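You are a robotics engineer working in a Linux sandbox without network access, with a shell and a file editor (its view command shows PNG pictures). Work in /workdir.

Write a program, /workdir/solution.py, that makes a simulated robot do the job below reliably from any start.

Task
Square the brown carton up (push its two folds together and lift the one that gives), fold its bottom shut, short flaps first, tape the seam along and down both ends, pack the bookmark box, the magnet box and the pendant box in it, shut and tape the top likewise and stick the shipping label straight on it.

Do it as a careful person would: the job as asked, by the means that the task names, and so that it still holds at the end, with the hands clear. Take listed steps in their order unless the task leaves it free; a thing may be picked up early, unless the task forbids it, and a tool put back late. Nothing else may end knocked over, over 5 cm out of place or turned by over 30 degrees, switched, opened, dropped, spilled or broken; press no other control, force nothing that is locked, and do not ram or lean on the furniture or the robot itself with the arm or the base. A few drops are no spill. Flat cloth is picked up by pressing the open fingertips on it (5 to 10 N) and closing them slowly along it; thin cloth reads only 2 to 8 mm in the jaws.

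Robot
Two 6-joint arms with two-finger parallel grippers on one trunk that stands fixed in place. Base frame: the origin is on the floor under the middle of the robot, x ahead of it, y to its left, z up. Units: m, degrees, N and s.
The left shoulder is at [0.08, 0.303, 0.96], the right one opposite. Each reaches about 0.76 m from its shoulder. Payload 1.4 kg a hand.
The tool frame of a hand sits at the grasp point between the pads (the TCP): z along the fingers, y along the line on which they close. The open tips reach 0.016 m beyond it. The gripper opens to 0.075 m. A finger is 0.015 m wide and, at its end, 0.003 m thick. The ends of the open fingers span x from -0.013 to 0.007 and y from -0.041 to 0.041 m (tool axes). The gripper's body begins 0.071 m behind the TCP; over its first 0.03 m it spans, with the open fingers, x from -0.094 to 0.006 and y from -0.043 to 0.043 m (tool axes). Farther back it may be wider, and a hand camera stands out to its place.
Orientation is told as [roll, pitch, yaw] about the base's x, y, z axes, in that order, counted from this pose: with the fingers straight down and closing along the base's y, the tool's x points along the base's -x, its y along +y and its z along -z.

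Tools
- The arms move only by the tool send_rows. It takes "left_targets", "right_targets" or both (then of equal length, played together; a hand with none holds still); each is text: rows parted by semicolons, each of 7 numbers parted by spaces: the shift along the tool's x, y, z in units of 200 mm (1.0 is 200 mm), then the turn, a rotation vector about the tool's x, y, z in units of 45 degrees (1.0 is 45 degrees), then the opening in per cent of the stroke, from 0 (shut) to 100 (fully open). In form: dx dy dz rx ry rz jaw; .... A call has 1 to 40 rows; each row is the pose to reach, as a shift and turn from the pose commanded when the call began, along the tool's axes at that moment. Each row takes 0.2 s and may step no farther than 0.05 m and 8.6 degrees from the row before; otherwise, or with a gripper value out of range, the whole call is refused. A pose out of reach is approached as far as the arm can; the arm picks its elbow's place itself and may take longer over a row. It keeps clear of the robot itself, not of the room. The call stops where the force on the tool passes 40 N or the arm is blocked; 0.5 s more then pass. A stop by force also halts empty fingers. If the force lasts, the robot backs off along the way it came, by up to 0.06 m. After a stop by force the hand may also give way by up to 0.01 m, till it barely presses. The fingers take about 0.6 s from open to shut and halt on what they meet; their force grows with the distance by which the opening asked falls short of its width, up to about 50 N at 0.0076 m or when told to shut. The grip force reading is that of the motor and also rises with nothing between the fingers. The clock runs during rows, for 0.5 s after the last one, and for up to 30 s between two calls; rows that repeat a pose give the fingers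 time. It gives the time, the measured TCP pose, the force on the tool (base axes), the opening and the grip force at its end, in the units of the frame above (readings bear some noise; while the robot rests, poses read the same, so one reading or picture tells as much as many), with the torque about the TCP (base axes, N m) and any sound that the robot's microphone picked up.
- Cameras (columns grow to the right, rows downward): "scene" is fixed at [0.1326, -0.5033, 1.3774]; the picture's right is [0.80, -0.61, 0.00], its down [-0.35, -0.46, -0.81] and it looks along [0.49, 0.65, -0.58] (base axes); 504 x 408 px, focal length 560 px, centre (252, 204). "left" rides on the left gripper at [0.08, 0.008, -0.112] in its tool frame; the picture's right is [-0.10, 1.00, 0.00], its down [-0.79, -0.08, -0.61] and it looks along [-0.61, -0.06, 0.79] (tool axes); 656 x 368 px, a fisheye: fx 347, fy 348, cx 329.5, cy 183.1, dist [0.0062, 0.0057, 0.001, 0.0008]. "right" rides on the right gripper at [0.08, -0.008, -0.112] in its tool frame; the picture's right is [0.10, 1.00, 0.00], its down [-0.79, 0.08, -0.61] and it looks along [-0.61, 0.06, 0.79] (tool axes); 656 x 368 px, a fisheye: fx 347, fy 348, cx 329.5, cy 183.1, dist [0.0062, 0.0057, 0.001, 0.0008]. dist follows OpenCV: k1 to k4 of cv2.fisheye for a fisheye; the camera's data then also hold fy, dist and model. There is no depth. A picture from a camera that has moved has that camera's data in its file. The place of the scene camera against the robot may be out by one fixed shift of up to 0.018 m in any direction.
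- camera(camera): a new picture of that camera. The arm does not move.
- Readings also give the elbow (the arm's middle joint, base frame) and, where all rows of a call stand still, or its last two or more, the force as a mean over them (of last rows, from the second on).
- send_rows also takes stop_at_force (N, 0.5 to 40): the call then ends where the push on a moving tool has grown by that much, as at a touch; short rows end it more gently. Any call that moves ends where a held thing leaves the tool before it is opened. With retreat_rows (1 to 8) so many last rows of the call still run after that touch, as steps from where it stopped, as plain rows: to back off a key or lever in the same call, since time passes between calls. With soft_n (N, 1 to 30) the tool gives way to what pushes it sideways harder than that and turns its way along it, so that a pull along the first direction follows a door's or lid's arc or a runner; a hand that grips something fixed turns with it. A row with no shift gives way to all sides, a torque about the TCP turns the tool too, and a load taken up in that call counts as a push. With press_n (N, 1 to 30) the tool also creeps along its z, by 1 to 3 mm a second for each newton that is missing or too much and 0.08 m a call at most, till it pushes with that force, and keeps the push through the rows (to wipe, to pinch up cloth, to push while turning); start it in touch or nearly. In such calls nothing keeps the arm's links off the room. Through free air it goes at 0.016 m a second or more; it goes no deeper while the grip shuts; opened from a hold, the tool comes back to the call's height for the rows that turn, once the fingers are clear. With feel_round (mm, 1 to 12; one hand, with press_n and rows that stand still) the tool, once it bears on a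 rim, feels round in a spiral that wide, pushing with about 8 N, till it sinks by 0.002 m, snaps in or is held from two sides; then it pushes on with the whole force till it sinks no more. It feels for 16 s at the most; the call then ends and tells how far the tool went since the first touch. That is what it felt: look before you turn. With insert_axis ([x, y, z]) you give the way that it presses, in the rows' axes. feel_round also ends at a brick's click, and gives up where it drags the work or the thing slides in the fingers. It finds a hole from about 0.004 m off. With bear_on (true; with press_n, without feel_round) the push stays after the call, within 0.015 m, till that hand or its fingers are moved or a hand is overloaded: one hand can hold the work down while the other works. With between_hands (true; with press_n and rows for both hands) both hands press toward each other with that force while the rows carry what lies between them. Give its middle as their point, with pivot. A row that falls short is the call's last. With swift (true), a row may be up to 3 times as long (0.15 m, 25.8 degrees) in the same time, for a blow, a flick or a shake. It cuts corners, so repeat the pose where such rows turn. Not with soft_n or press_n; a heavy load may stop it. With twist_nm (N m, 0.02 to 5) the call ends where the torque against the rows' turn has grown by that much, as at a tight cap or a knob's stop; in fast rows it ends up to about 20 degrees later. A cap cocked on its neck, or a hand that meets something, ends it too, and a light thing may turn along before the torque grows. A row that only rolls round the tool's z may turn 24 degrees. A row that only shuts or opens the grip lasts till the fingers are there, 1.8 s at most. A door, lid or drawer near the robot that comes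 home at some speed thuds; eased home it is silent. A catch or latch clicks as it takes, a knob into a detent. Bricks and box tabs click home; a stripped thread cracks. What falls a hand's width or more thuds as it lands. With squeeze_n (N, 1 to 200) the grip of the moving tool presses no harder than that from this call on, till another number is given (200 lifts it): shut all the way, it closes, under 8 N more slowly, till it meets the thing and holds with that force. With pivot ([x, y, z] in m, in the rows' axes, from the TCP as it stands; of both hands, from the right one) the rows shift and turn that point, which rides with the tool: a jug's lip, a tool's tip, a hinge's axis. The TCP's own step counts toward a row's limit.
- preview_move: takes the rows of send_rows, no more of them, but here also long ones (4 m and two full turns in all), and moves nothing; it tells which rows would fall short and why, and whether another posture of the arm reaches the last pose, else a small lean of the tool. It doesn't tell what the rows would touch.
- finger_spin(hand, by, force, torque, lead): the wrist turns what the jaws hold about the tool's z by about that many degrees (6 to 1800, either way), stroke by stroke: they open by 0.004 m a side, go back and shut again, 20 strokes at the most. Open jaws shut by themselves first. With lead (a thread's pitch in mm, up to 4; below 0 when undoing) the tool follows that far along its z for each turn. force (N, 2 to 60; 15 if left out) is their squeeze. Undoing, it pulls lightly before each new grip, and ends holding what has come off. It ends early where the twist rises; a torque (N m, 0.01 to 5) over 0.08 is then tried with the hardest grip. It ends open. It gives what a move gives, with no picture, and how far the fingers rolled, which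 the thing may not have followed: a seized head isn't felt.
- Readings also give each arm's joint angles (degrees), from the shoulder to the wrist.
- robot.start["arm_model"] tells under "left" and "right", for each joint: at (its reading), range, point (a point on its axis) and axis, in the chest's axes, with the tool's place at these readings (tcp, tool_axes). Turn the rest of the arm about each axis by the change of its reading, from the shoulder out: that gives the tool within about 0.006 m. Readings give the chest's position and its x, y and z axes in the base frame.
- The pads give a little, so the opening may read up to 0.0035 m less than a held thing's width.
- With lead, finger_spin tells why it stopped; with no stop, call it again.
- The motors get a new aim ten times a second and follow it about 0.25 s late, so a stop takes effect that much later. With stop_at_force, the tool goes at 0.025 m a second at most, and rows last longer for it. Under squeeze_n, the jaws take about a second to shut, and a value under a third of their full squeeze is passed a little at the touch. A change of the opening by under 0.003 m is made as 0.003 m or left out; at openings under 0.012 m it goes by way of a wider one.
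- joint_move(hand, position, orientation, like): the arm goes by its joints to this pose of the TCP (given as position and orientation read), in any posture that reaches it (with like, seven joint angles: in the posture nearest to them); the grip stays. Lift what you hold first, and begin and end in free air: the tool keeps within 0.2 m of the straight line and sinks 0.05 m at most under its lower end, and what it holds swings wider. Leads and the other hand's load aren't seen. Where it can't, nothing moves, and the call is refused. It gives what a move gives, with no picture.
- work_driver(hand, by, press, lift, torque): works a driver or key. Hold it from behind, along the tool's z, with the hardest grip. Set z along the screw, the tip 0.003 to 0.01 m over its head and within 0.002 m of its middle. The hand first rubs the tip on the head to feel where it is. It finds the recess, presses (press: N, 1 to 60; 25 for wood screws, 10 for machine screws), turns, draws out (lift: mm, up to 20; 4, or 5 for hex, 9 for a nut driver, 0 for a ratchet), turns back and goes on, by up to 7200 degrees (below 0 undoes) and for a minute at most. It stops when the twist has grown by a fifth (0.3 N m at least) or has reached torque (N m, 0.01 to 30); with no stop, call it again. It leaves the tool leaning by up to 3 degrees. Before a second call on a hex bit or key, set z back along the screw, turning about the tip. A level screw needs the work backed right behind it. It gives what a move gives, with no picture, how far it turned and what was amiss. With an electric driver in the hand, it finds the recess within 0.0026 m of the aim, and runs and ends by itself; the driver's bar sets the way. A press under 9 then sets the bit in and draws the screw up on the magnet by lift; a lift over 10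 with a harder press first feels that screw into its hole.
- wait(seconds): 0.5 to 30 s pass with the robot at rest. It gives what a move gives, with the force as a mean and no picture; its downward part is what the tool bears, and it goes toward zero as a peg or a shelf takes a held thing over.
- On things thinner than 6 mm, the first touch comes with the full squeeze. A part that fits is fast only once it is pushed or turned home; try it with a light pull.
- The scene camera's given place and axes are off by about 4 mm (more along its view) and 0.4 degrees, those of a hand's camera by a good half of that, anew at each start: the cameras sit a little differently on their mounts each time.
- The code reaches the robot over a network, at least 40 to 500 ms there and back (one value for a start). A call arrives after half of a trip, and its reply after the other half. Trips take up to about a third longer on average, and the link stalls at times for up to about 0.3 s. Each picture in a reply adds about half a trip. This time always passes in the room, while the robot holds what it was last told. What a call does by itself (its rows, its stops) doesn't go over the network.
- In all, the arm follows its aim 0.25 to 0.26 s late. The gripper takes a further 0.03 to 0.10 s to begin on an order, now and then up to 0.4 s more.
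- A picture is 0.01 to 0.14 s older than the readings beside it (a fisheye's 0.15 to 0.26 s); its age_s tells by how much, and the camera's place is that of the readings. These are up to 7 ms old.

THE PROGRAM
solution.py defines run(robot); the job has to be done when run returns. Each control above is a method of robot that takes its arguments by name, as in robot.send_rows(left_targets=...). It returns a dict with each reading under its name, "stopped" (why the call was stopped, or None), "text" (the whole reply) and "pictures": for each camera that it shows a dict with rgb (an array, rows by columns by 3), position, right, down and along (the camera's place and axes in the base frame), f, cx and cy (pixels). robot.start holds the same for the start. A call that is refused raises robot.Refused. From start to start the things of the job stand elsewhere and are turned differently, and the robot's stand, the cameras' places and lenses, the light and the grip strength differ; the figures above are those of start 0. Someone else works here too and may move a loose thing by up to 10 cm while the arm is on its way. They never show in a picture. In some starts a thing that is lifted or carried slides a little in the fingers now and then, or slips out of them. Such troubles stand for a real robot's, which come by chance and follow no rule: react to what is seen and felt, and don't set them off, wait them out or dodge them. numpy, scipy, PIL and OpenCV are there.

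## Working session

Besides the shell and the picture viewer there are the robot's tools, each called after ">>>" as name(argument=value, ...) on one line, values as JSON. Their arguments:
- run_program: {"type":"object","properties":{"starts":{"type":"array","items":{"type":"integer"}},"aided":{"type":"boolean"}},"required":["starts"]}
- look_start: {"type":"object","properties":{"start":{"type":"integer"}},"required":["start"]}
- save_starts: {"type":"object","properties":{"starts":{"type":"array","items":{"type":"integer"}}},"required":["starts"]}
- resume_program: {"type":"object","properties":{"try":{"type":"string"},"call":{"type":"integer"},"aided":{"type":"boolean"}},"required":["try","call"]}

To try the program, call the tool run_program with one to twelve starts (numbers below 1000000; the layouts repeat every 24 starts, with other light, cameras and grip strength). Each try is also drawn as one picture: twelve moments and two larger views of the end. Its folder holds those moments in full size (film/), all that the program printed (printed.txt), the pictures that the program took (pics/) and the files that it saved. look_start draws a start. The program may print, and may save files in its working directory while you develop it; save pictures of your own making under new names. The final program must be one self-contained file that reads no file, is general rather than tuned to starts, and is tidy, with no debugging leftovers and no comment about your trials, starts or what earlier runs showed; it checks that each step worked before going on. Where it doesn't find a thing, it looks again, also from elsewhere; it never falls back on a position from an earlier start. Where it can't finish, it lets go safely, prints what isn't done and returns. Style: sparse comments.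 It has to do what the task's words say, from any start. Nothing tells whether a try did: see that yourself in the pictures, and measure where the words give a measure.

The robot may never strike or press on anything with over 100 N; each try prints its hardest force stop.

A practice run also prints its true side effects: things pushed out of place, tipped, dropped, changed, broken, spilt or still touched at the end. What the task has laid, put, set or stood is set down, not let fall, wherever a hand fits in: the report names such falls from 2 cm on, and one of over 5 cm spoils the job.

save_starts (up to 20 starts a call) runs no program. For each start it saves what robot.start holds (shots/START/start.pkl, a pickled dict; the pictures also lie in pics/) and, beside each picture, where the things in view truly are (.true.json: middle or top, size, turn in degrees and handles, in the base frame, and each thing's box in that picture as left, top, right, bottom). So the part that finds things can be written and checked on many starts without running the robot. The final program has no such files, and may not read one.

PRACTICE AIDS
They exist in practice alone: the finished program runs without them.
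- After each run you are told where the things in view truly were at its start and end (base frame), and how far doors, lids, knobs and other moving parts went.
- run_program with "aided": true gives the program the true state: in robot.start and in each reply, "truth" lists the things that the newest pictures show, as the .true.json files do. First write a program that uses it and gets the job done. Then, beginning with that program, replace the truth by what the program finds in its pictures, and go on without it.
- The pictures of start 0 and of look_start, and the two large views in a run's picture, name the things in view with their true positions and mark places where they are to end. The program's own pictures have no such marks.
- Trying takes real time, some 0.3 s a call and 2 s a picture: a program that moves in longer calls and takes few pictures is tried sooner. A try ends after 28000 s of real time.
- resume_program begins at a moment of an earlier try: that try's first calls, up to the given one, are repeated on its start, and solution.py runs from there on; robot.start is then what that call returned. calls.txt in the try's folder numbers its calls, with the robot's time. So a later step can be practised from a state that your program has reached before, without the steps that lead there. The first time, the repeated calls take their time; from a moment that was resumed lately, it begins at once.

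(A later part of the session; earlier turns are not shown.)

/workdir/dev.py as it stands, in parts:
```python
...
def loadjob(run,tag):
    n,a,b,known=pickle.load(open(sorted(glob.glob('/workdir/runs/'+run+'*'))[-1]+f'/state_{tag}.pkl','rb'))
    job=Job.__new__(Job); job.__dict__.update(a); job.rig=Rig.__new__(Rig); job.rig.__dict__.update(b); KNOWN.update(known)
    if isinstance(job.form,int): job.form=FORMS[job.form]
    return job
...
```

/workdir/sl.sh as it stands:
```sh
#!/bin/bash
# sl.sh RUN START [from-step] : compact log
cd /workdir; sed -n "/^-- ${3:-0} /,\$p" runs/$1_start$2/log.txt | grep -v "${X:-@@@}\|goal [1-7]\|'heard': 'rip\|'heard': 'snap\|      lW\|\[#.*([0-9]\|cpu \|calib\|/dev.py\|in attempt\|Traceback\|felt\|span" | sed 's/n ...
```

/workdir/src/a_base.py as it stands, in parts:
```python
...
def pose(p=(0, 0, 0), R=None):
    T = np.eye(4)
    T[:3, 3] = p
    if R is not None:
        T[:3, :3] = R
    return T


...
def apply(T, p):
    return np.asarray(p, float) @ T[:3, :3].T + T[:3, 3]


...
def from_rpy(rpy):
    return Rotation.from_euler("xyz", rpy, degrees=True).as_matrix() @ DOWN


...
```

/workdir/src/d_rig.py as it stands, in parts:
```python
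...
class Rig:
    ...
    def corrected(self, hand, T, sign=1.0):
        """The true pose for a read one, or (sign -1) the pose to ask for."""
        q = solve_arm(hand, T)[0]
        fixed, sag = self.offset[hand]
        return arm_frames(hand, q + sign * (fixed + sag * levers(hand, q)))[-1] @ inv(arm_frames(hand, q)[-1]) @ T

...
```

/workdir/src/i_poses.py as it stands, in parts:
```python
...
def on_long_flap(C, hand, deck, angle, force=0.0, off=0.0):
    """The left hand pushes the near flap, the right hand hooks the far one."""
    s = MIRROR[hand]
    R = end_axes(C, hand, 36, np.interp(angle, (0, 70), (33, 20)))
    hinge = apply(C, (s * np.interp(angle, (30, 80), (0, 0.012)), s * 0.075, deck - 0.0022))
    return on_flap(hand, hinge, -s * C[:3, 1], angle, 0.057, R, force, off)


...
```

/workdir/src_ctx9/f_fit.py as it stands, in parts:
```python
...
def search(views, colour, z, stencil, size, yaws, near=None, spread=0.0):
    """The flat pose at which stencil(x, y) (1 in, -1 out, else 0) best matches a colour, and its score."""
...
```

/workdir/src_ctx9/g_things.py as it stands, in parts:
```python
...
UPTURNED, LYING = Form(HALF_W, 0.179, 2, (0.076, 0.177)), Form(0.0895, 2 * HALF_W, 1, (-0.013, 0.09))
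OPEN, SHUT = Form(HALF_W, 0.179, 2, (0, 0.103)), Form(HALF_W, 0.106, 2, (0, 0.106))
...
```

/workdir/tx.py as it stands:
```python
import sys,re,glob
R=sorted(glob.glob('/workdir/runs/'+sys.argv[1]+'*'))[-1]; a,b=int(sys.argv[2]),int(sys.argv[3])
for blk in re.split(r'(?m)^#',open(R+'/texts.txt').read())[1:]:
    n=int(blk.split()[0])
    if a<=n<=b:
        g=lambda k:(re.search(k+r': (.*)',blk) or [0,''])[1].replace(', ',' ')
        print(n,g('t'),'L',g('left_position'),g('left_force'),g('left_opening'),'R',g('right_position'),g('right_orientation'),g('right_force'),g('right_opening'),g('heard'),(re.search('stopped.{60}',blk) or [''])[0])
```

```bash
cd /workdir && cat src/g_things.py | sed -n '1,135p'; cat src/f_fit.py | sed -n '1,138p'
```

```text
# ---------------------------------------------------------------- the things and how they are found

BOXES = {"bookmark": ("purple", vec(0.15, 0.045, 0.022)), "magnet": ("teal", vec(0.1, 0.052, 0.03)),
         "pendant": ("yellow", vec(0.054, 0.054, 0.034))}
LABEL_HALF, FEEDER_TOP = vec(0.057, 0.038), 0.075
HALF_L, HALF_W = 0.1135, 0.0785
FOLD_A, FOLD_B, FLAP_END = -0.11, 0.26, 0.126


def flat_edges():
    low, high = 0.0068, 0.0122
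    rims = [strand((FOLD_B, -0.048, high), (FOLD_B, 0.048, high), EX), strand((FOLD_A, -0.048, low), (FOLD_A, 0.048, low), -EX)]
    slots = []
    for s in (-1, 1):
        rims += [strand((FOLD_A, s * 0.1238, low), (0.04, s * 0.1238, high), s * EY),
                 strand((0.042, s * FLAP_END, high), (FOLD_B, s * FLAP_END, high), s * EY),
                 strand((0.258, s * 0.052, high), (0.258, s * 0.124, high), EX),
                 strand((-0.106, s * 0.052, low), (-0.106, s * 0.124, low), -EX)]
        slots.append(strand((0.04, s * 0.052, high), (0.04, s * 0.124, high), EX))
    return np.vstack(rims), np.vstack(slots)


FLAT_RIMS, FLAT_SLOTS = flat_edges()


def around(T, spread, step):
    return heading(T[:3, 0]) + np.arange(-spread, spread + 1, step)


def sharpest(views, point, count=3):
    """The views that see a point and its surroundings from nearest and steepest."""
    ring = point + np.array([(0, 0, 0)] + [(0.05 * cos(a), 0.05 * sin(a), 0) for a in range(0, 360, 45)])

    def merit(view):
        ray = view.T[:3, 3] - point
        return (1 - sample(view.hidden, view.project(ring), 1.0).mean()) ** 3 * ray[2] / norm(ray) ** 2

    return sorted(views, key=merit, reverse=True)[:count]


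def pixels(view, T, length):
    return int(np.clip(view.f[0] * length / norm(view.T[:3, 3] - T[:3, 3]), 3, 31))


def spot_flat(views, near=None, spread=0.0):
    middle = (FOLD_A + FOLD_B) / 2
    yaws = np.arange(-165, -15, 3) if near is None else around(near, 12, 2)
    T, score = search(views, "brown", TABLE + 0.01, lambda x, y: rectangle(x, y, (FOLD_B - middle, FLAP_END), 0.03),
                      0.26, yaws, None if near is None else apply(near, (middle, 0, 0)), spread)
    return T @ pose((-middle, 0, 0)) if score > 0.25 else None


def find_flat(views):
    T = spot_flat(views)
    if T is not None:
        T, share = refine(views, [v.field("warm") for v in views], FLAT_RIMS, T)
        return T if share > 0.45 else None


def box_field(view, colour, T):
    """A box's pixels: those of about its colour, and its print, which is brighter than the table round it."""
    ring = view.project(apply(T, [(r * cos(a), r * sin(a), 0) for r in (0.07, 0.1) for a in range(0, 360, 10)]))
    grey = (sample(view.saturation, ring) < 0.15) & (sample(view.hidden, ring, 1.0) < 0.01)
    table = np.median(sample(view.light, ring)[grey] if grey.any() else view.light)
    vivid = (np.abs(wrap(view.hue - HUES[colour][0])) < 40) * (view.saturation / HUES[colour][2] - 0.25) / 0.6
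    return filled(np.clip(np.maximum(vivid, (view.light - table - 0.15) / 0.3), 0, 1), pixels(view, T, 0.01))


def find_box(views, name, near=None, spread=0.14):
    colour, size = BOXES[name]
    T, score = search(views, colour, TABLE + size[2] * 0.8, lambda x, y: rectangle(x, y, size / 2), size[0] / 2 + 0.04,
                      np.arange(0, 90 if size[0] == size[1] else 180, 6), near, spread)
    if score < 0.2:
        return None
    views = sharpest(views, T[:3, 3])
    corners = size * np.array([(x, y, z) for x in (-0.5, 0, 0.5) for y in (-0.5, 0.5) for z in (0, 1)])
    starts = [vec(0, 0, yaw) for yaw in ((0, -30, 30) if size[0] == size[1] else (0,))]
    for some in (views, views[:1])[:len(views)]:
        fields = [box_field(v, colour, T) for v in some]
        covers = [coverage(v, f, 2) for v, f in zip(some, fields)]
        x = highest(climb(lambda x: sum(c(apply(slid(T, x), corners)) for c in covers), x, np.diag([3, 3, 2])) for x in starts)[1]
        found, share = refine(some, fields, cuboid(size * (-0.5, -0.5, 0), size * (0.5, 0.5, 1), 0.004), slid(T, x), (6, 4, 3))
        print(f"      box {name} {len(some)} {score:.2f} {x} {share:.2f}")  # DEBUG
        if share > 0.45:
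            return found
    return None


INSIDE = np.array([(x, y, 0.035) for x in np.linspace(-0.1, 0.1, 21) for y in np.linspace(-0.065, 0.065, 14)])


def box_area(view, name, C):
    """How much of a box's colour shows inside the carton, as a share of the box's top."""
    colour, size = BOXES[name]
    area = sample(view.field(colour, 9), view.project(apply(C, INSIDE))).sum() * 1e-4
    print(f"      inside {name} {area / (size[0] * size[1]):.2f}")  # DEBUG
    return area / (size[0] * size[1])


HUB = vec(0.037, 0.0075, 0.055)
GUN_EDGES = np.vstack([circle(HUB, 0.038), cuboid((-0.152, -0.0285, 0.013), (-0.03, -0.0075, 0.045))])
GUN_EDGES = GUN_EDGES[GUN_EDGES[:, 0] != -0.03]


def find_gun(views, near=None, spread=0.14):
    def stencil(x, y):
        hub, handle = np.hypot(x - HUB[0], y - HUB[1]), rectangle(x + 0.09, y + 0.018, (0.06, 0.011))
        return np.where(hub < 0.062, (hub < 0.036) * 0.6 - (hub > 0.043), handle)

    T, score = search(views, "red", TABLE + 0.048, stencil, 0.18, np.arange(-180, 180, 5), near, spread)
    if score < 0.25:
        return None
    views = sharpest(views, T[:3, 3])
    T, share = refine(views, [v.field("red", 3) for v in views], GUN_EDGES, T)
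    return T if share > 0.4 else None


def find_label(views, near=None, spread=0.14):
    """The label's pose on the table below it; x runs from its free end into the feeder."""
    def stencil(x, y):
        shape = rectangle(x, y, LABEL_HALF, 0.014)
        return shape * ((shape > 0) | (x > -0.025))

    T, score = search(views, "white", TABLE + FEEDER_TOP, stencil, 0.095, np.arange(-100, 101, 5), near, spread)
    if score < 0.4:
        return None
    (a, b), z = LABEL_HALF, FEEDER_TOP
    edges = np.vstack([strand((-0.03, s * b, z), (a, s * b, z), s * EY, step=0.004) for s in (-1, 1)]
                      + [strand((a, -b, z), (a, b, z), EX, step=0.004)])
    views = sharpest(views, T[:3, 3] + EZ * z)
    T, share = refine(views, [v.field("white", pixels(v, T, 0.012)) for v in views], edges, T, (10, 6, 3))
    return T if share > 0.5 else None


def white_at(view, point, size=0.02):
# ---------------------------------------------------------------- fitting shapes to pictures

GRID = 0.004


def level_map(views, fields, z, low, high):
    """Mean of the fields over the views on the level z, and how many views see each cell."""
    xs, ys = np.arange(low[0], high[0], GRID), np.arange(low[1], high[1], GRID)
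    cells = np.stack([*np.meshgrid(xs, ys), np.full((len(ys), len(xs)), z)], -1)
    total, seen = np.zeros((2,) + cells.shape[:2], np.float32)
    for view, field in zip(views, fields):
        uv = view.project(cells)
        free = sample(view.hidden, uv, 1.0) < 0.01
        total += free * sample(field, uv)
        seen += free
    return total / np.maximum(seen, 1), seen, cells


def search(views, colour, z, stencil, size, yaws, near=None, spread=0.0):
    """The flat pose at which stencil(x, y) (1 in, -1 out, else 0) best matches a colour, and its score."""
    if near is None:
        low, high = vec(-0.05, -0.95), vec(0.95, 0.7)
    else:
        low, high = near[:2] - spread - size, near[:2] + spread + size
    image, seen, cells = level_map(views, [v.field(colour, 5) for v in views], z, low, high)
    image = ((image - 0.4) * (seen > 0)).astype(np.float32)
    allowed = 1.0 if near is None else np.abs(cells[..., :2] - near[:2]).max(-1) <= spread
    x, y = np.meshgrid(*[np.arange(-round(size / GRID), round(size / GRID) + 1) * GRID] * 2)
    best = (0.0, None)
    for yaw in yaws:
        kernel = stencil(x * cos(yaw) + y * sin(yaw), y * cos(yaw) - x * sin(yaw)).astype(np.float32)
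        kernel /= np.where(kernel > 0, kernel[kernel > 0].sum(), -kernel[kernel < 0].sum())
        score = cv2.filter2D(image, -1, kernel, borderType=cv2.BORDER_CONSTANT) * allowed
        cell = np.unravel_index(score.argmax(), score.shape)
        if score[cell] > best[0]:
            best = (float(score[cell]), flat_pose(*cells[cell][:2], yaw))
    return best[1], best[0]


def rectangle(x, y, half, rim=0.016):
    beyond = np.maximum(np.abs(x) - half[0], np.abs(y) - half[1])
    return (beyond < 0) * 1.0 - ((beyond > 0.004) & (beyond < 0.004 + rim))


def coverage(view, field, shrink):
    """A function that tells how well the hull of some points covers the field and nothing else."""
    weight = cv2.resize((field - 0.45) * (1 - view.hidden), None, fx=1 / shrink, fy=1 / shrink, interpolation=cv2.INTER_AREA)

    def score(points):
        mask, uv = np.zeros(weight.shape, np.uint8), np.clip(view.project(points), -500, 1200)
        cv2.fillConvexPoly(mask, cv2.convexHull((((uv + 0.5) / shrink - 0.5) * 16).astype(np.int32)), 1, shift=4)
        return float(weight[mask > 0].sum())

    return score


def climb(score, x, moves):
    """The best score near x and where it is, by ever smaller moves."""
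    best = score(x)
    for size in (4, 2, 1, 0.5):
        for _ in range(30):
            value, trial = highest((score(x + s * d), x + s * d) for s in (-size, size) for d in moves)
            if value <= best:
                break
            best, x = value, trial
    return best, x


def strand(a, b, *normals, step=0.006):
    """Rows (point, tangent, normal, second normal) along an edge, short of its ends."""
    a, b = np.asarray(a, float), np.asarray(b, float)
    n = max(3, int(norm(b - a) / step))
    return np.hstack([chain(a, b, n + 2)[1:-1], np.tile(np.r_[unit(b - a), normals[0], normals[-1]], (n, 1))])


def cuboid(low, high, step=0.006):
    rows, axes = [], np.eye(3)
    for k in range(3):
        i, j = (k + 1) % 3, (k + 2) % 3
        for si in (-1, 1):
            for sj in (-1, 1):
                a, b = np.array(low, float), np.array(high, float)
                a[i] = b[i] = high[i] if si > 0 else low[i]
                a[j] = b[j] = high[j] if sj > 0 else low[j]
                rows.append(strand(a, b, si * axes[i], sj * axes[j], step=step))
    return np.vstack(rows)


def circle(centre, radius):
    out = np.array([(cos(a), sin(a), 0) for a in range(0, 360, 8)])
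    return np.hstack([centre + radius * out, np.cross(EZ, out), out, out])


def trace(view, field, edges, T, reach, eye=None, groove=False):
    """Seek the outline's edges along their normals. Returns points, their pixels and normals, and the number tried."""
    eye = view.T if eye is None else eye
    toward = apply(np.linalg.inv(T), eye[:3, 3]) - edges[:, :3]
    facing = (toward * edges[:, 6:9]).sum(1) * (toward * edges[:, 9:]).sum(1)
    edges = edges[(facing < 0) | (edges[:, 6:9] == edges[:, 9:]).all(1)]
    if not len(edges):
        return np.zeros((0, 3)), np.zeros((0, 2)), np.zeros((0, 2)), 0
    uv, along, out = (view.project(apply(T, edges[:, :3] + 0.001 * d), eye)
                      for d in (0, edges[:, 3:6], edges[:, 6:9] + edges[:, 9:]))
    normal = (along - uv)[:, ::-1] * (1, -1)
    normal *= np.sign((normal * (out - uv)).sum(1, keepdims=True)) / (np.linalg.norm(normal, axis=1, keepdims=True) + 1e-9)
    steps = np.arange(-reach, reach + 0.01, 0.25)
    spots = uv[:, None] + steps[None, :, None] * normal[:, None]
    value = {d: sample(field, spots + d * normal[:, None]) for d in (-3, -1, 0, 1, 3)}
    if groove:
        fall = np.minimum(value[-3], value[3]) - value[0]
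    else:
        fall = value[-1] - value[1] + 0.25 * (value[-3] - value[3])
    free = sum(sample(view.hidden, spots + d * normal[:, None], 1.0) for d in (-3, 3)) < 0.01
    fall = fall * free
    at = (fall * (1 - 0.25 * np.abs(steps) / max(reach, 12))).argmax(1)
    rows = np.arange(len(at))
    good = (fall[rows, at] > 0.25) & (at > 0) & (at < len(steps) - 1)
    return edges[good, :3], spots[rows, at][good], normal[good], int(free[:, len(steps) // 2].sum())


def misfit(view, marks, T, eye=None):
    return ((view.project(apply(T, marks[0]), eye) - marks[1]) * marks[2]).sum(1)


def slid(T, x):
    """A pose on the table after a shift (mm) and a turn (degrees)."""
    return T @ flat_pose(x[0] * 0.001, x[1] * 0.001, x[2], 0)


def refine(views, fields, edges, T, reaches=(14, 8, 4, 3)):
    """Slide and turn a pose on the table till its outline fits. Also gives the share of the outline that does."""
    x, errors, tried = np.zeros(3), np.zeros(0), 0
    for reach in reaches:
        marks = [trace(v, f, edges, slid(T, x), reach) for v, f in zip(views, fields)]
        fit = least_squares(lambda x: np.concatenate([misfit(v, m, slid(T, x)) for v, m in zip(views, marks)] + [x / 25]),
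                            x, loss="cauchy", f_scale=max(1.0, reach / 4), max_nfev=25)
        x, errors, tried = fit.x, fit.fun[:-3], sum(m[3] for m in marks)
    return slid(T, x), float((np.abs(errors) < 2).sum() / max(tried, 25))
```

```bash
cd /workdir && cat src/g_things.py | sed -n '135,222p'; cat > t45.py <<'E'
# tip positions in the carton frame while folding the long flaps
from dev import *
import re
def reads(R):
    out={}
    for blk in re.split(r'(?m)^#',open(R+'/texts.txt').read())[1:]:
        n=int(blk.split()[0]); g=lambda k:eval(re.search(k+r': (.*)',blk)[1])
        out[n]={h:(pose(g(h+'_position'),from_rpy(g(h+'_orientation'))),vec(*g(h+'_force'))) for h in HANDS}
    return out
if __name__=='__main__':
  for run,tag in [a.split(':') for a in sys.argv[1:]]:
    job=loadjob(run,tag); R=sorted(glob.glob('/workdir/runs/'+run+'*'))[-1]; rd=reads(R); C=job.carton
    deck=UPTURNED.height if tag=='3' else SHUT.height
    log=open(R+'/log.txt').read().split('-- %d '%(int(tag)+1))[1]
    n0=int(re.search(r'\[#(\d+) \d+s\] short',log)[1]); goals=re.findall(r'goal (\d+) F ([\d.]+).*\] (.*)',log.split('\n--')[0])
    ns=[n for n in sorted(rd) if n>n0]; first=next(i for i,n in enumerate(ns) if ns[i+1]==n+2 and ns[i+2]==n+4)
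    print(run,tag)
    for g,n in zip(goals,ns[first:]):
        s=f'{g[0]:>3} {g[1]:>4} '
        for h in HANDS:
            T=job.rig.corrected(h,rd[n][h][0]); p=(apply(inv(C),apply(T,TIP))-(0,0,deck))*1000; want=(apply(inv(C),apply(on_long_flap(C,h,deck,float(g[0])),TIP))-(0,0,deck))*1000
            s+='%s tip %4.0f %4.0f %3.0f want %4.0f %3.0f F %5.1f %4.1f | '%(h[0],*p,*want[1:],*(rd[n][h][1]@C[:3,:3])[1:])
        print(s,' '.join(x for x in g[2].split() if x[0] in 'kf' and x[1]==('b' if tag=='3' else 't')))
E
python3 t45.py 064_start37:3 064_start36:3 064_start19:3
```

```text
def white_at(view, point, size=0.02):
    """True if label paper shows round this point, else None."""
    around_it = point + np.stack([*np.meshgrid(*[np.linspace(-size, size, 11)] * 2), np.zeros((11, 11))], -1)
    return sample(view.field("white", 13), view.project(around_it)).mean() > 0.5 or None


def find_table_edge(views, flat):
    """A pose on the table's front edge with x pointing onto the table."""
    centre = apply(flat, (0.075, 0, 0))
    image, seen, cells = level_map(views, [v.field("floor") for v in views], TABLE, centre - 0.45, centre + 0.45)
    points, floor = cells[seen > 0] - centre, image[seen > 0] > 0.4
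    best = (0, None)
    for yaw in np.arange(-70, 71, 2.0):
        rows = np.round(points @ vec(cos(yaw), sin(yaw), 0) / GRID).astype(int) + 200
        count = np.bincount(rows, floor, 400)
        step = np.convolve(count, [-1] * 4 + [1] * 4, "same")
        if step.max() > best[0]:
            best = (step.max(), flat_pose(*centre[:2], yaw) @ pose(((step.argmax() - 200.5) * GRID, 0, 0)))
    return best[1] if best[0] > 60 else None


class Form:
    """A state of the opened carton: its outline, its tube's axis and where its walls lie on that."""

    def __init__(self, half_width, height, axis, walls, gable=0.0, limp=False):
        self.height, self.across, self.limp = height, 3 - axis, limp
        self.half = vec(HALF_L, half_width, (height + gable) / 2)
        edges = cuboid((-HALF_L, -half_width, 0), (HALF_L, half_width, height))
        on_walls = (edges[:, axis] > walls[0]) & (edges[:, axis] < walls[1])
        self.edges = edges[(edges[:, 3 + axis] == 0) & (edges[:, 2] < height - gable + 0.001) | on_walls]
        ridges = [(x, y, height + gable) for x in (-0.11, 0, 0.11) for y in (-0.016, 0.016)]
        self.hull = np.vstack([edges[::4, :3], ridges])

    def placed(self, T, x):
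        """The frame after a shift (mm), a turn and a shear (degrees), and a lift (mm)."""
        shear = np.eye(4)
        shear[0, self.across], shear[self.across, self.across] = sin(x[3] * self.limp), cos(x[3] * self.limp)
        return slid(T, x) @ pose((0, 0, x[4] * 0.001)) @ shear


TUBE = Form(FLAP_END, 2 * HALF_W, 1, (-0.05, 0.05), limp=True)
TALL = Form(HALF_W, 2 * FLAP_END, 2, (0.076, 0.177), limp=True)
UPTURNED, LYING = Form(HALF_W, 0.179, 2, (0.076, 0.177)), Form(0.0895, 2 * HALF_W, 1, (-0.013, 0.09))
OPEN, SHUT = Form(HALF_W, 0.179, 2, (0, 0.103)), Form(HALF_W, 0.106, 2, (0, 0.106))
AJAR = {UPTURNED: Form(HALF_W, 0.179, 2, (0.076, 0.17), 0.046), SHUT: Form(HALF_W, 0.106, 2, (0, 0.097), 0.046)}


TAILS = {UPTURNED: ((0, 0.169), (0, 0.141), EY), LYING: ((0.08, HALF_W), (0.052, HALF_W), EZ),
         OPEN: ((0, 0.01), (0, 0.038), EY), SHUT: ((0, 0.096), (0, 0.068), EY)}


def tail_line(form, hand):
    """Where the tape's tail lies on the hand's end wall: its two ends and the way across it."""
    a, b, across = TAILS[form]
    return (MIRROR[hand] * HALF_L, *a), (MIRROR[hand] * HALF_L, *b), across


def find_carton(view, form, near):
    """The opened carton's pose, its shear in degrees and the share of its outline that fits."""
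    field = view.field("brown", 5)
    cover = coverage(view, field, 4)
    moves = np.vstack([np.diag([8, 8, 3, 3, 0])[:4], (-4, 0, 0, 3, 0)])

    def overlap(x):
        return cover(apply(form.placed(near, x), form.hull)) - 0.5 * abs(x[3]) if abs(x[3]) <= 88 else -1e9

    def settle_on_edges(first):
        x = first
        for reach in (14, 8, 4, 3):
            marks, scale = trace(view, field, form.edges, form.placed(near, x), reach), max(1.0, reach / 4)
            x = least_squares(lambda x: np.r_[scale * np.arctan(misfit(view, marks, form.placed(near, x)) / scale),
                                              (x - first) / (10, 10, 4, 3, 1.2)], x, max_nfev=25).x
        return (np.abs(misfit(view, marks, form.placed(near, x))) < 2.5).sum() / max(marks[3], 50), x

    starts = [np.zeros(5)] + [vec(a, 0, 0, shear, 0) for a in (-80, 0) for shear in (35, 70) if form is TUBE]
    share, x = settle_on_edges(highest(climb(overlap, x, moves) for x in starts)[1])
    print(f"      fit {view.name} {x.round(1)} {share:.2f}")  # DEBUG
    return slid(near, x), x[3], share


def tape_share(view, C, a, b, across):
    """The share of a line on the carton that shows tape, which is more strongly coloured than the card beside it."""
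    uv = view.project(apply(C, chain(a, b, 15)[:, None] + np.outer((-0.042, -0.008, 0.008, 0.042), across)))
    strength, seen = sample(view.saturation, uv), sample(view.hidden, uv, 1.0).max(1) < 0.01
    card = max(0.25, np.median(strength[seen][:, ::3].max(1))) if seen.any() else 1.0
    shows = strength[:, 1:3].max(1) > 1.25 * card
    print(f"      tape {view.name} {(shows & seen).sum()}/{seen.sum()}", strength[seen].mean(0) if seen.any() else "")  # DEBUG
    return (shows & seen).sum() / max(seen.sum(), 5)
064_start37 3
 10  3.0 l tip   -2  -77  55 want  -79  56 F  -3.7  0.5 | r tip    1   86  55 want   87  58 F   5.9  0.0 |  kb=8 fb=7
 21  2.0 l tip   -1  -72  54 want  -65  55 F  -5.3  0.3 | r tip    3   77  55 want   70  57 F   6.0 -0.3 |  kb=12 fb=14
 26  2.9 l tip   -0  -66  52 want  -59  54 F  -5.3  0.0 | r tip    4   70  53 want   63  55 F   6.4  1.2 |  kb=17 fb=18
 31  4.1 l tip   -2  -63  49 want  -54  52 F  -7.2  1.9 | r tip    5   62  49 want   57  53 F   7.7 -0.3 |  kb=24 fb=20
 36  5.0 l tip   -4  -60  45 want  -49  49 F  -8.8  1.4 | r tip    8   60  47 want   52  51 F   8.4 -0.7 |  kb=26 fb=24
 40  6.5 l tip   -5  -56  42 want  -45  47 F  -9.2  1.7 | r tip   10   57  45 want   48  50 F   7.2 -0.2 |  kb=29 fb=28
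 45  7.6 l tip   -6  -51  39 want  -41  44 F  -8.7  4.2 | r tip    7   45  42 want   44  47 F   6.8  4.0 |  kb=44 fb=34
 54  7.2 l tip   -5  -38  37 want  -33  37 F  -5.7  5.9 | r tip    7   24  34 want   36  41 F   3.6  2.6 |  kb=60 fb=37
 68  5.2 l tip  -15  -22  19 want  -24  24 F  -1.2  1.8 | r tip   12   18  22 want   26  29 F   1.2 -0.3 |  kb=29 fb=18
 86  2.0 l tip  -13  -21  14 want  -19   9 F  -1.7  7.0 | r tip   14   27  12 want   19  11 F   1.9  3.6 |  kb=29 fb=24
 92  2.9 l tip  -12  -21  11 want  -18   4 F  -3.1 11.4 | r tip   15   32   8 want   18   4 F   5.2  5.5 |  kb=29 fb=26
 93  4.6 l tip  -12  -22   9 want  -18   3 F  -4.6 12.4 | r tip   15   34   5 want   18   3 F   5.9  5.3 |  kb=29 fb=27
064_start36 3
 10  3.0 l tip   -0  -76  56 want  -79  56 F  -3.1 -0.4 | r tip    1   84  54 want   87  58 F   5.6  1.3 |  kb=8 fb=8
 22  2.0 l tip    1  -68  55 want  -64  55 F  -5.7  2.0 | r tip    3   75  55 want   69  57 F   6.1 -0.5 |  kb=14 fb=15
 28  2.5 l tip    2  -63  53 want  -57  53 F  -6.7  1.4 | r tip    4   68  54 want   60  55 F   7.1  0.5 |  kb=18 fb=20
 34  3.6 l tip    1  -58  50 want  -51  50 F  -8.1  1.6 | r tip    5   60  49 want   54  52 F   8.3  1.2 |  kb=25 fb=23
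 39  4.4 l tip    2  -53  47 want  -46  48 F  -7.8  1.8 | r tip    5   56  47 want   49  50 F   8.6  0.6 |  kb=27 fb=28
 44  5.5 l tip   -1  -48  43 want  -41  45 F  -7.5  2.1 | r tip    6   51  45 want   44  48 F   7.7  3.9 |  kb=32 fb=35
 50  6.2 l tip   -1  -41  39 want  -36  40 F  -7.5  3.8 | r tip    8   45  42 want   39  44 F   5.9  3.1 |  kb=39 fb=43
 57  6.5 l tip   -2  -37  34 want  -31  35 F  -7.1  3.7 | r tip    9   35  36 want   34  39 F   4.8  4.4 |  kb=52 fb=50
 66  6.2 l tip   -4  -31  26 want  -25  26 F  -3.3  3.8 | r tip   11   30  31 want   27  31 F   2.6  4.7 |  kb=58 fb=60
 74  6.2 l tip   -6  -27  19 want  -22  19 F  -4.3  4.2 | r tip   13   25  21 want   23  23 F   3.9  4.7 |  kb=69 fb=67
 83  5.8 l tip   -6  -26  14 want  -19  12 F  -0.6  6.2 | r tip   14   21  12 want   20  14 F   3.0  4.6 |  kb=79 fb=73
 91  5.8 l tip   -6  -24   7 want  -18   5 F  -3.3  5.7 | r tip   14   19   5 want   18   5 F   1.8  4.6 |  kb=85 fb=81
064_start19 3
 10  3.0 l tip   -1  -75  58 want  -79  56 F  -3.9 -0.7 | r tip    0   84  53 want   87  58 F   3.6  0.5 |  kb=7 fb=6
 22  2.0 l tip   -0  -68  56 want  -64  55 F  -6.2  0.6 | r tip    2   76  55 want   69  57 F   4.0 -1.3 |  kb=12 fb=13
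 28  2.7 l tip    1  -64  53 want  -57  53 F  -5.6  1.6 | r tip    4   70  52 want   60  55 F   6.6  0.1 |  kb=16 fb=17
 32  3.9 l tip   -2  -60  49 want  -53  51 F  -7.8  1.1 | r tip    4   61  49 want   55  53 F   6.6  1.7 |  kb=23 fb=20
 38  4.8 l tip   -2  -56  47 want  -47  48 F  -7.6  3.0 | r tip    6   57  46 want   50  51 F   4.4 -1.1 |  kb=26 fb=23
 43  5.8 l tip   -4  -50  44 want  -42  45 F  -6.7  3.5 | r tip    6   54  45 want   45  48 F   7.1  2.4 |  kb=29 fb=30
 48  7.1 l tip   -4  -44  39 want  -38  42 F  -8.4  1.9 | r tip    8   48  41 want   41  45 F   7.2  4.4 |  kb=36 fb=38
 56  7.1 l tip   -6  -38  33 want  -32  35 F  -5.8  3.8 | r tip   10   42  37 want   34  40 F   5.0  4.5 |  kb=43 fb=47
 64  6.9 l tip   -8  -33  26 want  -26  28 F  -6.4  4.0 | r tip   12   36  30 want   29  33 F   4.9  5.7 |  kb=53 fb=56
 72  6.7 l tip   -8  -30  20 want  -23  21 F  -3.2  4.3 | r tip   14   26  22 want   24  25 F   2.9  4.8 |  kb=67 fb=64
 82  6.2 l tip   -9  -27  14 want  -20  13 F  -3.8  6.3 | r tip   15   22  12 want   20  15 F   2.9  4.4 |  kb=78 fb=70
 90  6.0 l tip   -8  -26   8 want  -18   6 F  -2.0  6.9 | r tip   15   21   5 want   18   6 F   0.8  5.6 |  kb=85 fb=78
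```

```bash
cd /workdir && grep -v "fit \|cpu \|calib\|      lW\| box " runs/064_start32/log.txt | sed 's/np.float64//g; s/  */ /g' | cut -c1-200 | sed -n '31,200p' | grep -v "(8, (" ; grep -c " box " runs/064_start32/log.txt; python3 tx.py 064_start32 236 238 | cut -c1-250
```

```text
 !#225 {'stopped in row 4 (left hand)': 'the arm was blocked; the commanded pose is now the measured one', 'stopped': 'stopped in row 4 (left hand): the arm was blocked; the commanded pose is now the 
[#227 358s] (2, 3) | l p=[0.338 0.047 0.754] e=[ 5. 6. -0.] F=[-1.9 6. 5.1] o=0.0 | r p=[ 0.451 -0.314 0.761] e=[ 2. -5. 1.] F=[ 0.7 -6. 0.6] o=0.0
 !#237 {'heard': 'thud'}
Traceback (most recent call last):
 File "/workdir/dev.py", line 93, in devrun
 File "/workdir/src/m_job.py", line 399, in attempt
 File "/workdir/src/m_job.py", line 176, in square
dev.Failed: the carton does not square up
[#578 1232s] END | l p=[0.367 0.282 1.032] e=[-0. 4. -2.] F=[1.2 1. 0.7] o=0.0 | r p=[ 0.414 -0.137 0.93 ] e=[ 1. 0. 12.] F=[-2.2 -0.2 0.2] o=0.0
 flat 68 9 -42.3 lW=22 | b -14 19 2.5 | m -12 15 2.7 | p 12 20 2.0 | gun 17 23 2.3
34
237 373.3 L [0.3843 0.2628 1.0407] [1.3 -0.1 1.2] 0.0 R [0.45 -0.3554 0.8073] [25.7 -17.0 5.8] [1.4 0.1 -0.5] 0.0 thud 
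238 375.7 L [0.3839 0.2627 1.0408] [2.5 -0.2 1.3] 0.0 R [0.3504 -0.2312 0.8815] [22.4 -4.0 29.7] [2.7 0.0 -0.5] 0.0  
```

View /workdir/runs/064_start32/film.png

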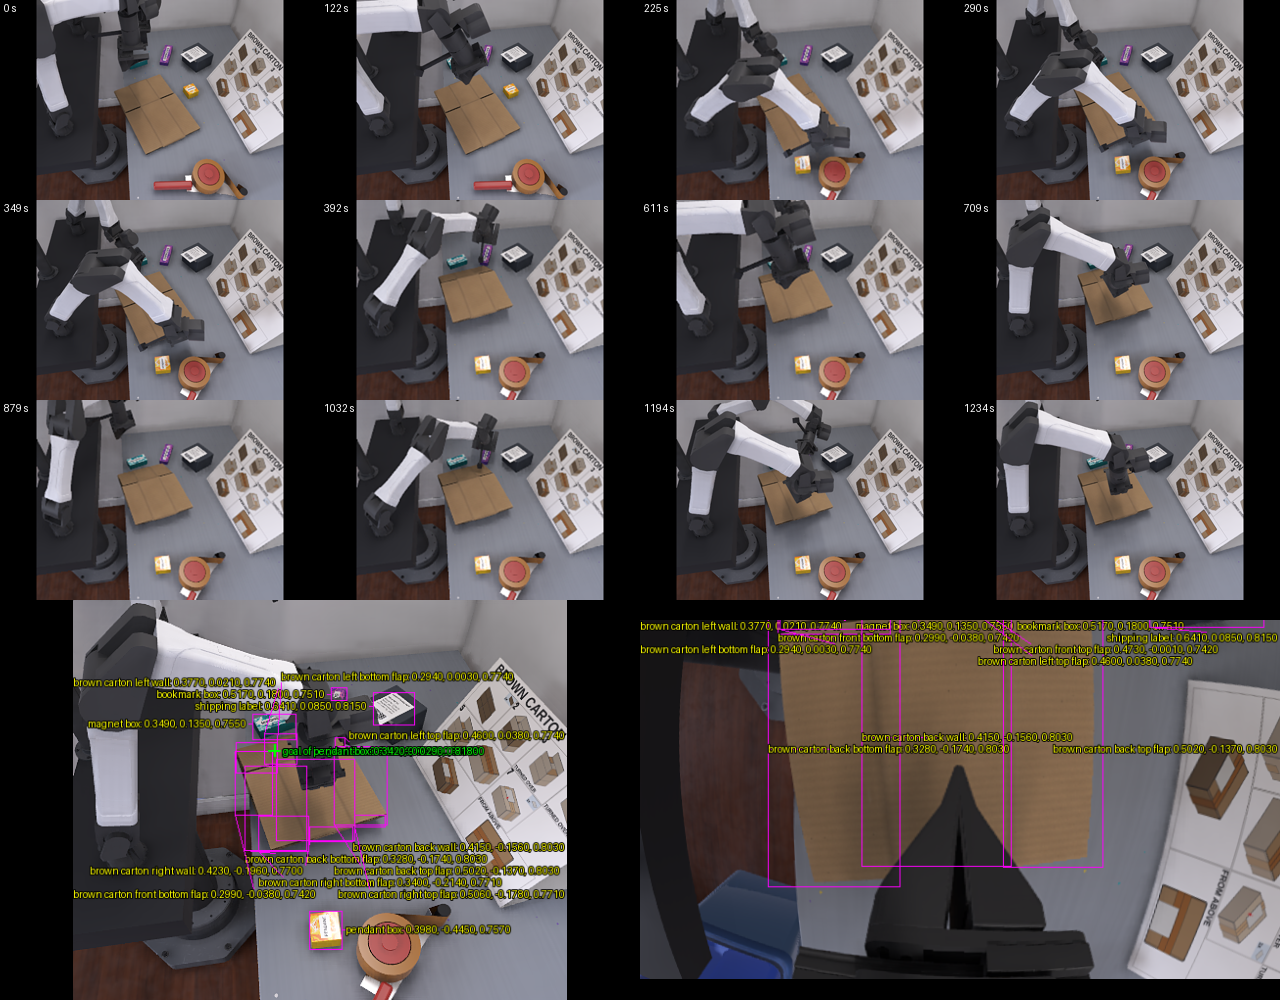

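```bash
cd /workdir && python3 tx.py 064_start32 222 238 | cut -c1-190; ls runs/064_start32/pics/*.png | xargs -n1 basename | sort -n | awk -F_ '$1>215 && $1<275' | tr '\n' ' '; grep -n "^#23[0-9]\|^23[0-9]" runs/064_start32/calls.txt | cut -c1-100 | head; sed -n '225,245p' runs/064_start32/calls.txt | cut -c1-120
```

```text
223 354.0 L [0.346 0.0133 0.7786] [-5.3 26.1 -0.7] 0.0 R [0.4348 -0.3257 0.7739] [25.2 -15.4 6.7] [5.8 -25.4 2.5] 0.0  
225 355.8 L [0.3432 0.0205 0.7731] [-0.9 1.8 0.4] 0.0 R [0.4407 -0.3332 0.7714] [22.2 -16.3 8.1] [1.0 -2.4 1.3] 0.0  stopped in row 4 (left hand): the arm was blocked; the commanded po
227 358.4 L [0.3409 0.0189 0.7726] [-1.9 6.0 5.1] 0.0 R [0.4429 -0.3312 0.7607] [24.4 -16.9 5.7] [0.7 -6.0 0.6] 0.0  
229 360.4 L [0.3341 0.0131 0.8342] [0.3 -2.9 -3.8] 0.0 R [0.4431 -0.3465 0.808] [28.7 -15.0 3.7] [-0.2 2.1 -1.3] 0.0  
230 363.0 L [0.2938 -0.0984 0.8938] [-2.9 6.9 4.4] 0.0 R [0.4683 -0.3709 0.8045] [21.1 -21.0 7.3] [4.6 -6.9 -0.8] 0.0  
231 364.3 L [0.2927 -0.1002 0.895] [-2.4 8.2 4.7] 0.0 R [0.4687 -0.3712 0.8043] [21.0 -21.1 7.3] [5.1 -5.3 0.5] 0.0  
233 367.4 L [0.3687 -0.139 0.9287] [-3.9 3.4 1.2] 0.0 R [0.454 -0.3633 0.805] [23.2 -17.8 6.9] [1.4 -1.0 -2.0] 0.0  
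234 368.7 L [0.3688 -0.139 0.9287] [-2.5 4.2 0.3] 0.0 R [0.4534 -0.3624 0.805] [23.4 -17.7 6.8] [1.3 -2.1 -0.8] 0.0  
237 373.3 L [0.3843 0.2628 1.0407] [1.3 -0.1 1.2] 0.0 R [0.45 -0.3554 0.8073] [25.7 -17.0 5.8] [1.4 0.1 -0.5] 0.0 thud 
238 375.7 L [0.3839 0.2627 1.0408] [2.5 -0.2 1.3] 0.0 R [0.3504 -0.2312 0.8815] [22.4 -4.0 29.7] [2.7 0.0 -0.5] 0.0  
218_scene.png 241_scene.png 243_scene.png 245_scene.png 247_scene.png 249_scene.png 251_scene.png 253_scene.png 255_scene.png 259_left.png 262_left.png 263_scene.png 267_right.png 270_right.png 230:230 363.0 s send_rows
231:231 364.3 s wait
232:232 364.5 s camera
233:233 367.4 s send_rows
234:234 368.7 s wait
235:235 368.9 s camera
236:236 369.7 s camera
237:237 373.3 s send_rows
238:238 375.7 s send_rows
239:239 376.9 s wait
225 355.8 s send_rows
226 356.1 s camera
227 358.4 s send_rows
228 358.6 s camera
229 360.4 s send_rows
230 363.0 s send_rows
231 364.3 s wait
232 364.5 s camera
233 367.4 s send_rows
234 368.7 s wait
235 368.9 s camera
236 369.7 s camera
237 373.3 s send_rows
238 375.7 s send_rows
239 376.9 s wait
240 377.1 s camera
241 387.6 s send_rows
242 388.9 s wait
243 389.1 s camera
244 392.3 s send_rows
245 395.2 s send_rows
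```

```bash
cd /workdir && cat > t46.py <<'E'
import re,glob,sys
for f in sorted(glob.glob('runs/0[5-9]*_start*/log.txt')):
    if int(f[5:8])<int(sys.argv[1]): continue
    t=open(f).read().replace('np.float64','')
    for blk in t.split('   felt ')[1:]:
        head=blk.split('\n')[0]; rows=re.findall(r'\] (\(\d+, .*?\)) \| l p=\[(.*?)\] e=\[(.*?)\] F=\[(.*?)\].*r p=\[(.*?)\] e=\[(.*?)\] F=\[(.*?)\].*\n.*?lW=(\d+)',blk)
        felt={h:[float(x)*1000 for x in re.findall(r'-?\d+\.\d+(?:e-?\d+)?',head.split("'"+h+"'")[1])[:2]] for h in ('left','right')}
        pop=next((r[0] for r in rows if int(r[7])>4),None)
        z=lambda r,i:float(r[i].split()[2])*1000
        if len(rows)>2: print(f[5:-8],'felt L %.1f %.1f R %.1f %.1f'%(*felt['left'],*felt['right']),'Lz %.0f %.0f %.0f'%tuple(z(r,1) for r in rows[:3]),'Rz %.0f %.0f'%tuple(z(r,4) for r in rows[:2]),'LFz',rows[0][3].split()[2],rows[1][3].split()[2],'pop',pop)
E
python3 t46.py 56
```

```text
062_start2 felt L -4.1 -6.2 R -1.8 -3.8 Lz 753 756 755 Rz 761 762 LFz 6.3 -0.2 pop (8, (12.5))
062_start3 felt L -3.9 -6.2 R -1.4 -3.8 Lz 753 755 755 Rz 762 764 LFz 10.4 5.3 pop (8, (12.5))
063_start12 felt L -1.1 -3.8 R -2.2 -5.0 Lz 756 757 757 Rz 761 763 LFz 5.5 3.5 pop (8, (17.0))
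063_start2 felt L -3.2 -6.2 R -1.2 -2.6 Lz 754 755 755 Rz 763 764 LFz 6.2 1.4 pop (8, (17.0))
063_start3 felt L -2.6 -3.8 R -1.5 -3.8 Lz 754 756 756 Rz 761 762 LFz 5.2 0.9 pop (8, (17.0))
063_start6 felt L -5.1 -7.4 R -3.3 -6.2 Lz 752 753 753 Rz 760 764 LFz 10.1 10. pop (8, (17.0))
064_start19 felt L -4.5 -7.4 R -3.9 -7.4 Lz 753 753 753 Rz 759 761 LFz 3.8 3.2 pop (8, (21.5))
064_start25 felt L -1.6 -2.6 R -0.3 -3.8 Lz 756 757 757 Rz 763 763 LFz 5.5 0.9 pop (8, (21.5))
064_start30 felt L -3.8 -5.0 R -4.4 -7.4 Lz 753 756 756 Rz 759 761 LFz 7.2 0.9 pop (8, (21.5))
064_start32 felt L -3.0 -5.0 R -5.8 -8.6 Lz 754 758 758 Rz 757 758 LFz 5.9 0.5 pop None
064_start32 felt L -2.9 -5.0 R -5.3 -7.4 Lz 754 758 758 Rz 758 761 LFz 6.5 -0.2 pop (8, (13.5))
064_start32 felt L -4.0 -11.0 R -5.1 -9.8 Lz 753 755 755 Rz 758 759 LFz 5.9 2.5 pop (8, (20.5))
064_start36 felt L -1.5 -3.8 R -2.8 -6.2 Lz 756 758 758 Rz 759 762 LFz 4.6 2.1 pop (8, (21.5))
064_start37 felt L -2.1 -6.2 R -0.3 -1.4 Lz 755 758 758 Rz 763 763 LFz 4.5 2.3 pop (8, (17.0))
```

```bash
cd /workdir && for s in 30 25; do echo == $s; X="fit \|tape l\|tape r\|true-in\|^== \|goal\| box " W=130 T=110 ./sl.sh 064 $s 1; done
```

```text
== 30
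-- 1 making room 11:16:14
 flat -2 8 1.1 lW=2 gun 4 7 1.5
-- 2 squaring the carton up 11:18:13
-- 3 standing it bottom up 11:21:07
-- 4 shutting its bottom 11:21:52
[#174 334s] short | l p=[ 0.432 -0.053 0.88 ] e=[ 6. -20. 8.] F=[-0.2 -5.2 7.6] o=0.0 | r p=[ 0.453 -0.213 0.881] e=[-2. 16. 7.] F
 lb=142 lW=88 rb=146
-- 5 taping its bottom 11:24:48
 steadying (0.0364, 80) [ -0.015 -0.054 -21.966 55.598 -34.674]
 roll [133. 1. 124.] [0.01 0.9 1. ] 
 roll [120. 1. 124.] [ 5.499 -0.161 1.6 ] 
 roll [ 88. -6. 189.] [ 1.271 -2.614 5.2 ] rip, rip
 roll [ 19. -2. 187.] [ 2.688 -1.13 10.5 ] rip, rip, rip
 roll [-90. -2. 187.] [ 3.782 -1.642 5.3 ] rip, rip, riprip, rip
 roll [-127. -1. 171.] [-1.219 -1.687 0.6 ] rip
 roll [-122. -2. 165.] [-8.778 1.998 -0.1 ] rip
 roll [-121. -1. 124.] [-3.204 -0.364 2.4 ] rip
 roll [-138. -1. 125.] [ 3.573 -2.44 2.3 ] 
 roll [-52. 2. 287.] [-0.683 1.508 0.3 ] snap
 taped True kb=90 fb=90 lb=90 lW=88 rb=90
-- 6 turning it over 11:28:48
 merits [(1.08), (2.79), (1.18)]
 merits [(1.66), (1.08), (3.63)]
[#323 640s] seat | r p=[ 0.504 -0.133 0.793] e=[-3. 2. 1.] F=[-0.3 0.9 1. ] o=44.1
 inside bookmark 0.50
[#355 712s] seat | r p=[ 0.444 -0.141 0.797] e=[ 1. -0. -0.] F=[-0.9 0. -1.2] o=51.0
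 inside magnet 0.38
[#374 759s] seat | r p=[ 0.448 -0.141 0.813] e=[1. 0. 1.] F=[ 1. -0.7 0.2] o=53.0
 inside pendant 0.35
-- 10 shutting its top 11:35:45
[#392 811s] short | l p=[ 0.437 -0.05 0.807] e=[ 7. -21. 9.] F=[ 0.7 -7. 11. ] o=0.0 | r p=[ 0.449 -0.211 0.807] e=[ 1. 15. 6.] F=
 kb=90 kt=2 fb=90 lb=90 lt=146 lW=88 rb=90 rt=143
-- 11 taping its top 11:38:30
 steadying (0.0364, 80) [ -0.029 -0.036 -43.678 61.815 -31.497]
 roll [132. 1. 50.] [ 0.469 -0.435 1.8 ] 
 roll [123. 3. 51.] [ 5.585 -0.408 2.2 ] rip
 roll [ 88. -9. 111.] [1.012 0.127 4. ] rip
 roll [ 20. -7. 108.] [ 2.002 -0.046 8.1 ] rip, rip, rip
 roll [-91. -0. 112.] [ 3.148 -0.832 6.4 ] rip, rip, rip, riprip
 roll [-121. -4. 102.] [ 0.163 -0.513 1.7 ] 
 roll [-114. -5. 107.] [-6.704 0.189 1.9 ] 
 roll [-112. 0. 107.] [-9.674 0.708 1.7 ] 
 roll [-109. 5. 103.] [-5.986 -0.966 11.3 ] 
 roll [-128. -1. 102.] [ 1.112 0.119 -0.3 ] 
 roll [-53. 3. 214.] [-1.837 0.936 0.8 ] snap
 taped False kb=90 kt=90 fb=90 ft=90 lb=90 lt=90 lW=88 rb=90 rt=90
 steadying (0.0364, 80) [ -0.021 -0.034 -40.97 60.034 -37.966]
 roll [131. 1. 50.] [0.528 0.363 1.5 ] 
 roll [122. 3. 50.] [5.901 1.174 1.4 ] 
 roll [ 88. -10. 111.] [0.52 0.263 3.3 ] rip
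 roll [ 19. -6. 109.] [2.124 0.246 9.5 ] rip, rip, rip
 roll [-92. -1. 112.] [ 2.499 -1.486 6.6 ] rip, rip, rip, riprip
 roll [-121. -4. 102.] [-0.058 -0.798 1. ] 
 roll [-114. -5. 107.] [-4.559 0.733 3.5 ] rip
 roll [-113. 0. 107.] [-9.468 0.79 1.5 ] 
 roll [-110. 4. 102.] [-9.834 -1.489 8.4 ] 
 roll [-127. -1. 102.] [-2.898 1.515 -1.3 ] rip
 roll [-52. 3. 214.] [-1.402 1.406 0.5 ] snap
 taped False kb=90 kt=90 fb=90 ft=90 lb=90 lt=90 lW=88 rb=90 rt=90
 steadying (0.0364, 80) [ -0.026 -0.033 -35.7 65.756 -36.797]
 roll [132. 1. 50.] [ 0.782 -0.344 1.8 ] 
 roll [123. 3. 50.] [ 5.991 -0.331 0.3 ] rip
 roll [ 88. -9. 111.] [0.033 0.599 3.7 ] rip
 roll [ 19. -7. 109.] [1.142 0.738 8.7 ] rip, rip
 roll [-91. -1. 113.] [ 2.158 -0.82 7.6 ] rip, rip, rip, riprip
 roll [-122. -3. 101.] [-0.355 0.821 1.4 ] rip
 roll [-118. -2. 103.] [-7.633 -0.38 1.3 ] rip
 roll [-119. 0. 53.] [-1.031 -2.347 2.8 ] rip, rip
 roll [-136. -0. 54.] [ 1.958 -0.809 0.5 ] 
 roll [-53. 3. 215.] [-2.63 1.347 0.8 ] snap
 taped True kb=90 kt=90 fb=90 ft=90 lb=90 lt=90 lW=88 rb=90 rt=90
-- 12 putting the tape gun back 11:55:58
 !#600 {'stopped in row 6 (right hand)': "the force on the tool changed by as much as was asked; the commanded pose now lies on th
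-- 13 sticking the label on 11:57:25
[#636 1340s] label | l p=[0.611 0.18 0.945] e=[ 1. 0. -2.] F=[-0.1 -0.4 -2. ] o=0.1
-- 14 clearing the hands 12:01:09
== 25
-- 1 making room 11:16:12
 flat -7 7 1.6 lW=2 gun 5 16 1.3
-- 2 squaring the carton up 11:18:23
-- 3 standing it bottom up 11:21:18
-- 4 shutting its bottom 11:22:07
[#171 350s] short | l p=[ 0.402 -0.057 0.884] e=[ 6. -25. 12.] F=[ 0.3 -6.9 13.4] o=0.0 | r p=[ 0.406 -0.211 0.883] e=[ 3. 18. 10.
 lb=139 lW=88 rb=142
-- 5 taping its bottom 11:25:05
 steadying (0.0346, 86) [ -0.031 -0.033 -45.642 65.301 -17.727]
 roll [132. 1. 125.] [-0.598 -0.046 1.8 ] 
 roll [120. 2. 126.] [ 5.715 -1.262 1.6 ] rip
 roll [ 91. -5. 190.] [ 1.811 -1.364 3.4 ] rip, rip
 roll [ 18. -1. 188.] [ 1.366 -0.797 10.4 ] rip, rip
 roll [-89. -1. 189.] [ 3.03 -1.57 7.7 ] rip, rip, riprip, rip
 roll [-124. -3. 173.] [ 0.699 -1.25 1.2 ] rip
 roll [-121. -0. 168.] [-2.224 0.229 0.1 ] rip
 roll [-122. 0. 125.] [-1.986 -0.254 2.9 ] rip
 roll [-136. -1. 127.] [-1.419 0.191 0.6 ] 
 roll [-50. 0. 288.] [-2.018 1.448 1.2 ] snap
 taped True kb=90 fb=90 lb=90 lW=87 rb=90
-- 6 turning it over 11:29:50
 merits [(1.09), (1.85), (1.01)]
 merits [(1.4), (1.23), (1.49)]
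 !#316 {'stopped in row 6 (left hand)': "the force on the tool changed by as much as was asked; the commanded pose now lies on the
[#328 672s] seat | r p=[ 0.471 -0.145 0.79 ] e=[-1. -0. 0.] F=[-0.1 0.6 0.5] o=44.5
 inside bookmark 0.70
[#360 742s] seat | r p=[ 0.411 -0.144 0.791] e=[ 0. -0. 2.] F=[-0.9 -0.3 -0.4] o=50.9
 inside magnet 0.42
[#382 788s] seat | r p=[ 0.417 -0.141 0.815] e=[-0. -1. 1.] F=[ 0.1 -0.4 -0.1] o=52.8
 inside pendant 0.26
-- 10 shutting its top 11:36:34
[#403 843s] short | l p=[ 0.418 -0.046 0.811] e=[ 6. -25. 13.] F=[-0.1 -7.2 14. ] o=0.0 | r p=[ 0.411 -0.2 0.809] e=[ 4. 18. 9.] F
 kb=90 fb=90 lb=90 lt=139 lW=87 rb=90 rt=141
-- 11 taping its top 11:39:35
 steadying (0.03659267423829068, 74) [ -0.024 -0.033 -36.088 68.144 -40.697]
 roll [132. 3. 52.] [-0.147 1.697 -0.4 ] 
 roll [122. 4. 52.] [5.578 0.855 0.5 ] rip
 roll [ 90. -7. 115.] [ 1.124 -0.869 2.9 ] rip
 roll [ 19. -3. 113.] [ 1.938 -1.347 11.4 ] rip, rip
 roll [-90. 0. 116.] [ 3.051 -1.816 6.5 ] rip, rip, riprip, rip
 roll [-123. -3. 100.] [-1.188 -0.433 0.7 ] rip
 roll [-121. -0. 92.] [-2.088 -0.458 0.5 ] rip
 roll [-121. 0. 51.] [-1.55 -1.844 2.4 ] rip, snap, rip
 roll [-137. 0. 52.] [-3.129 1.014 0.7 ] 
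 roll [-51. 2. 215.] [-1.819 0.65 1.3 ] snap
 taped False kb=90 kt=90 fb=90 ft=90 lb=90 lt=90 lW=88 rb=90 rt=90
-- 12 putting the tape gun back 11:44:36
-- 13 sticking the label on 11:45:31
[#522 1082s] label | l p=[0.424 0.174 0.946] e=[-0. 1. -1.] F=[ 0.1 0.2 -2.3] o=0.4
-- 14 clearing the hands 11:47:56
```

```bash
cd /workdir && for s in 36 25 30; do echo $s; ls runs/064_start$s/pics/*_left.png | xargs -n1 basename | sort -n | tail -8 | tr '\n' ' '; echo; done; grep -n "camera" runs/064_start25/calls.txt | wc -l
```

```text
36
486_left.png 504_left.png 524_left.png 555_left.png 561_left.png 587_left.png 590_left.png 596_left.png 
25
477_left.png 491_left.png 522_left.png 528_left.png 534_left.png 554_left.png 557_left.png 563_left.png 
30
585_left.png 588_left.png 602_left.png 633_left.png 663_left.png 666_left.png 674_left.png 680_left.png 
140
```

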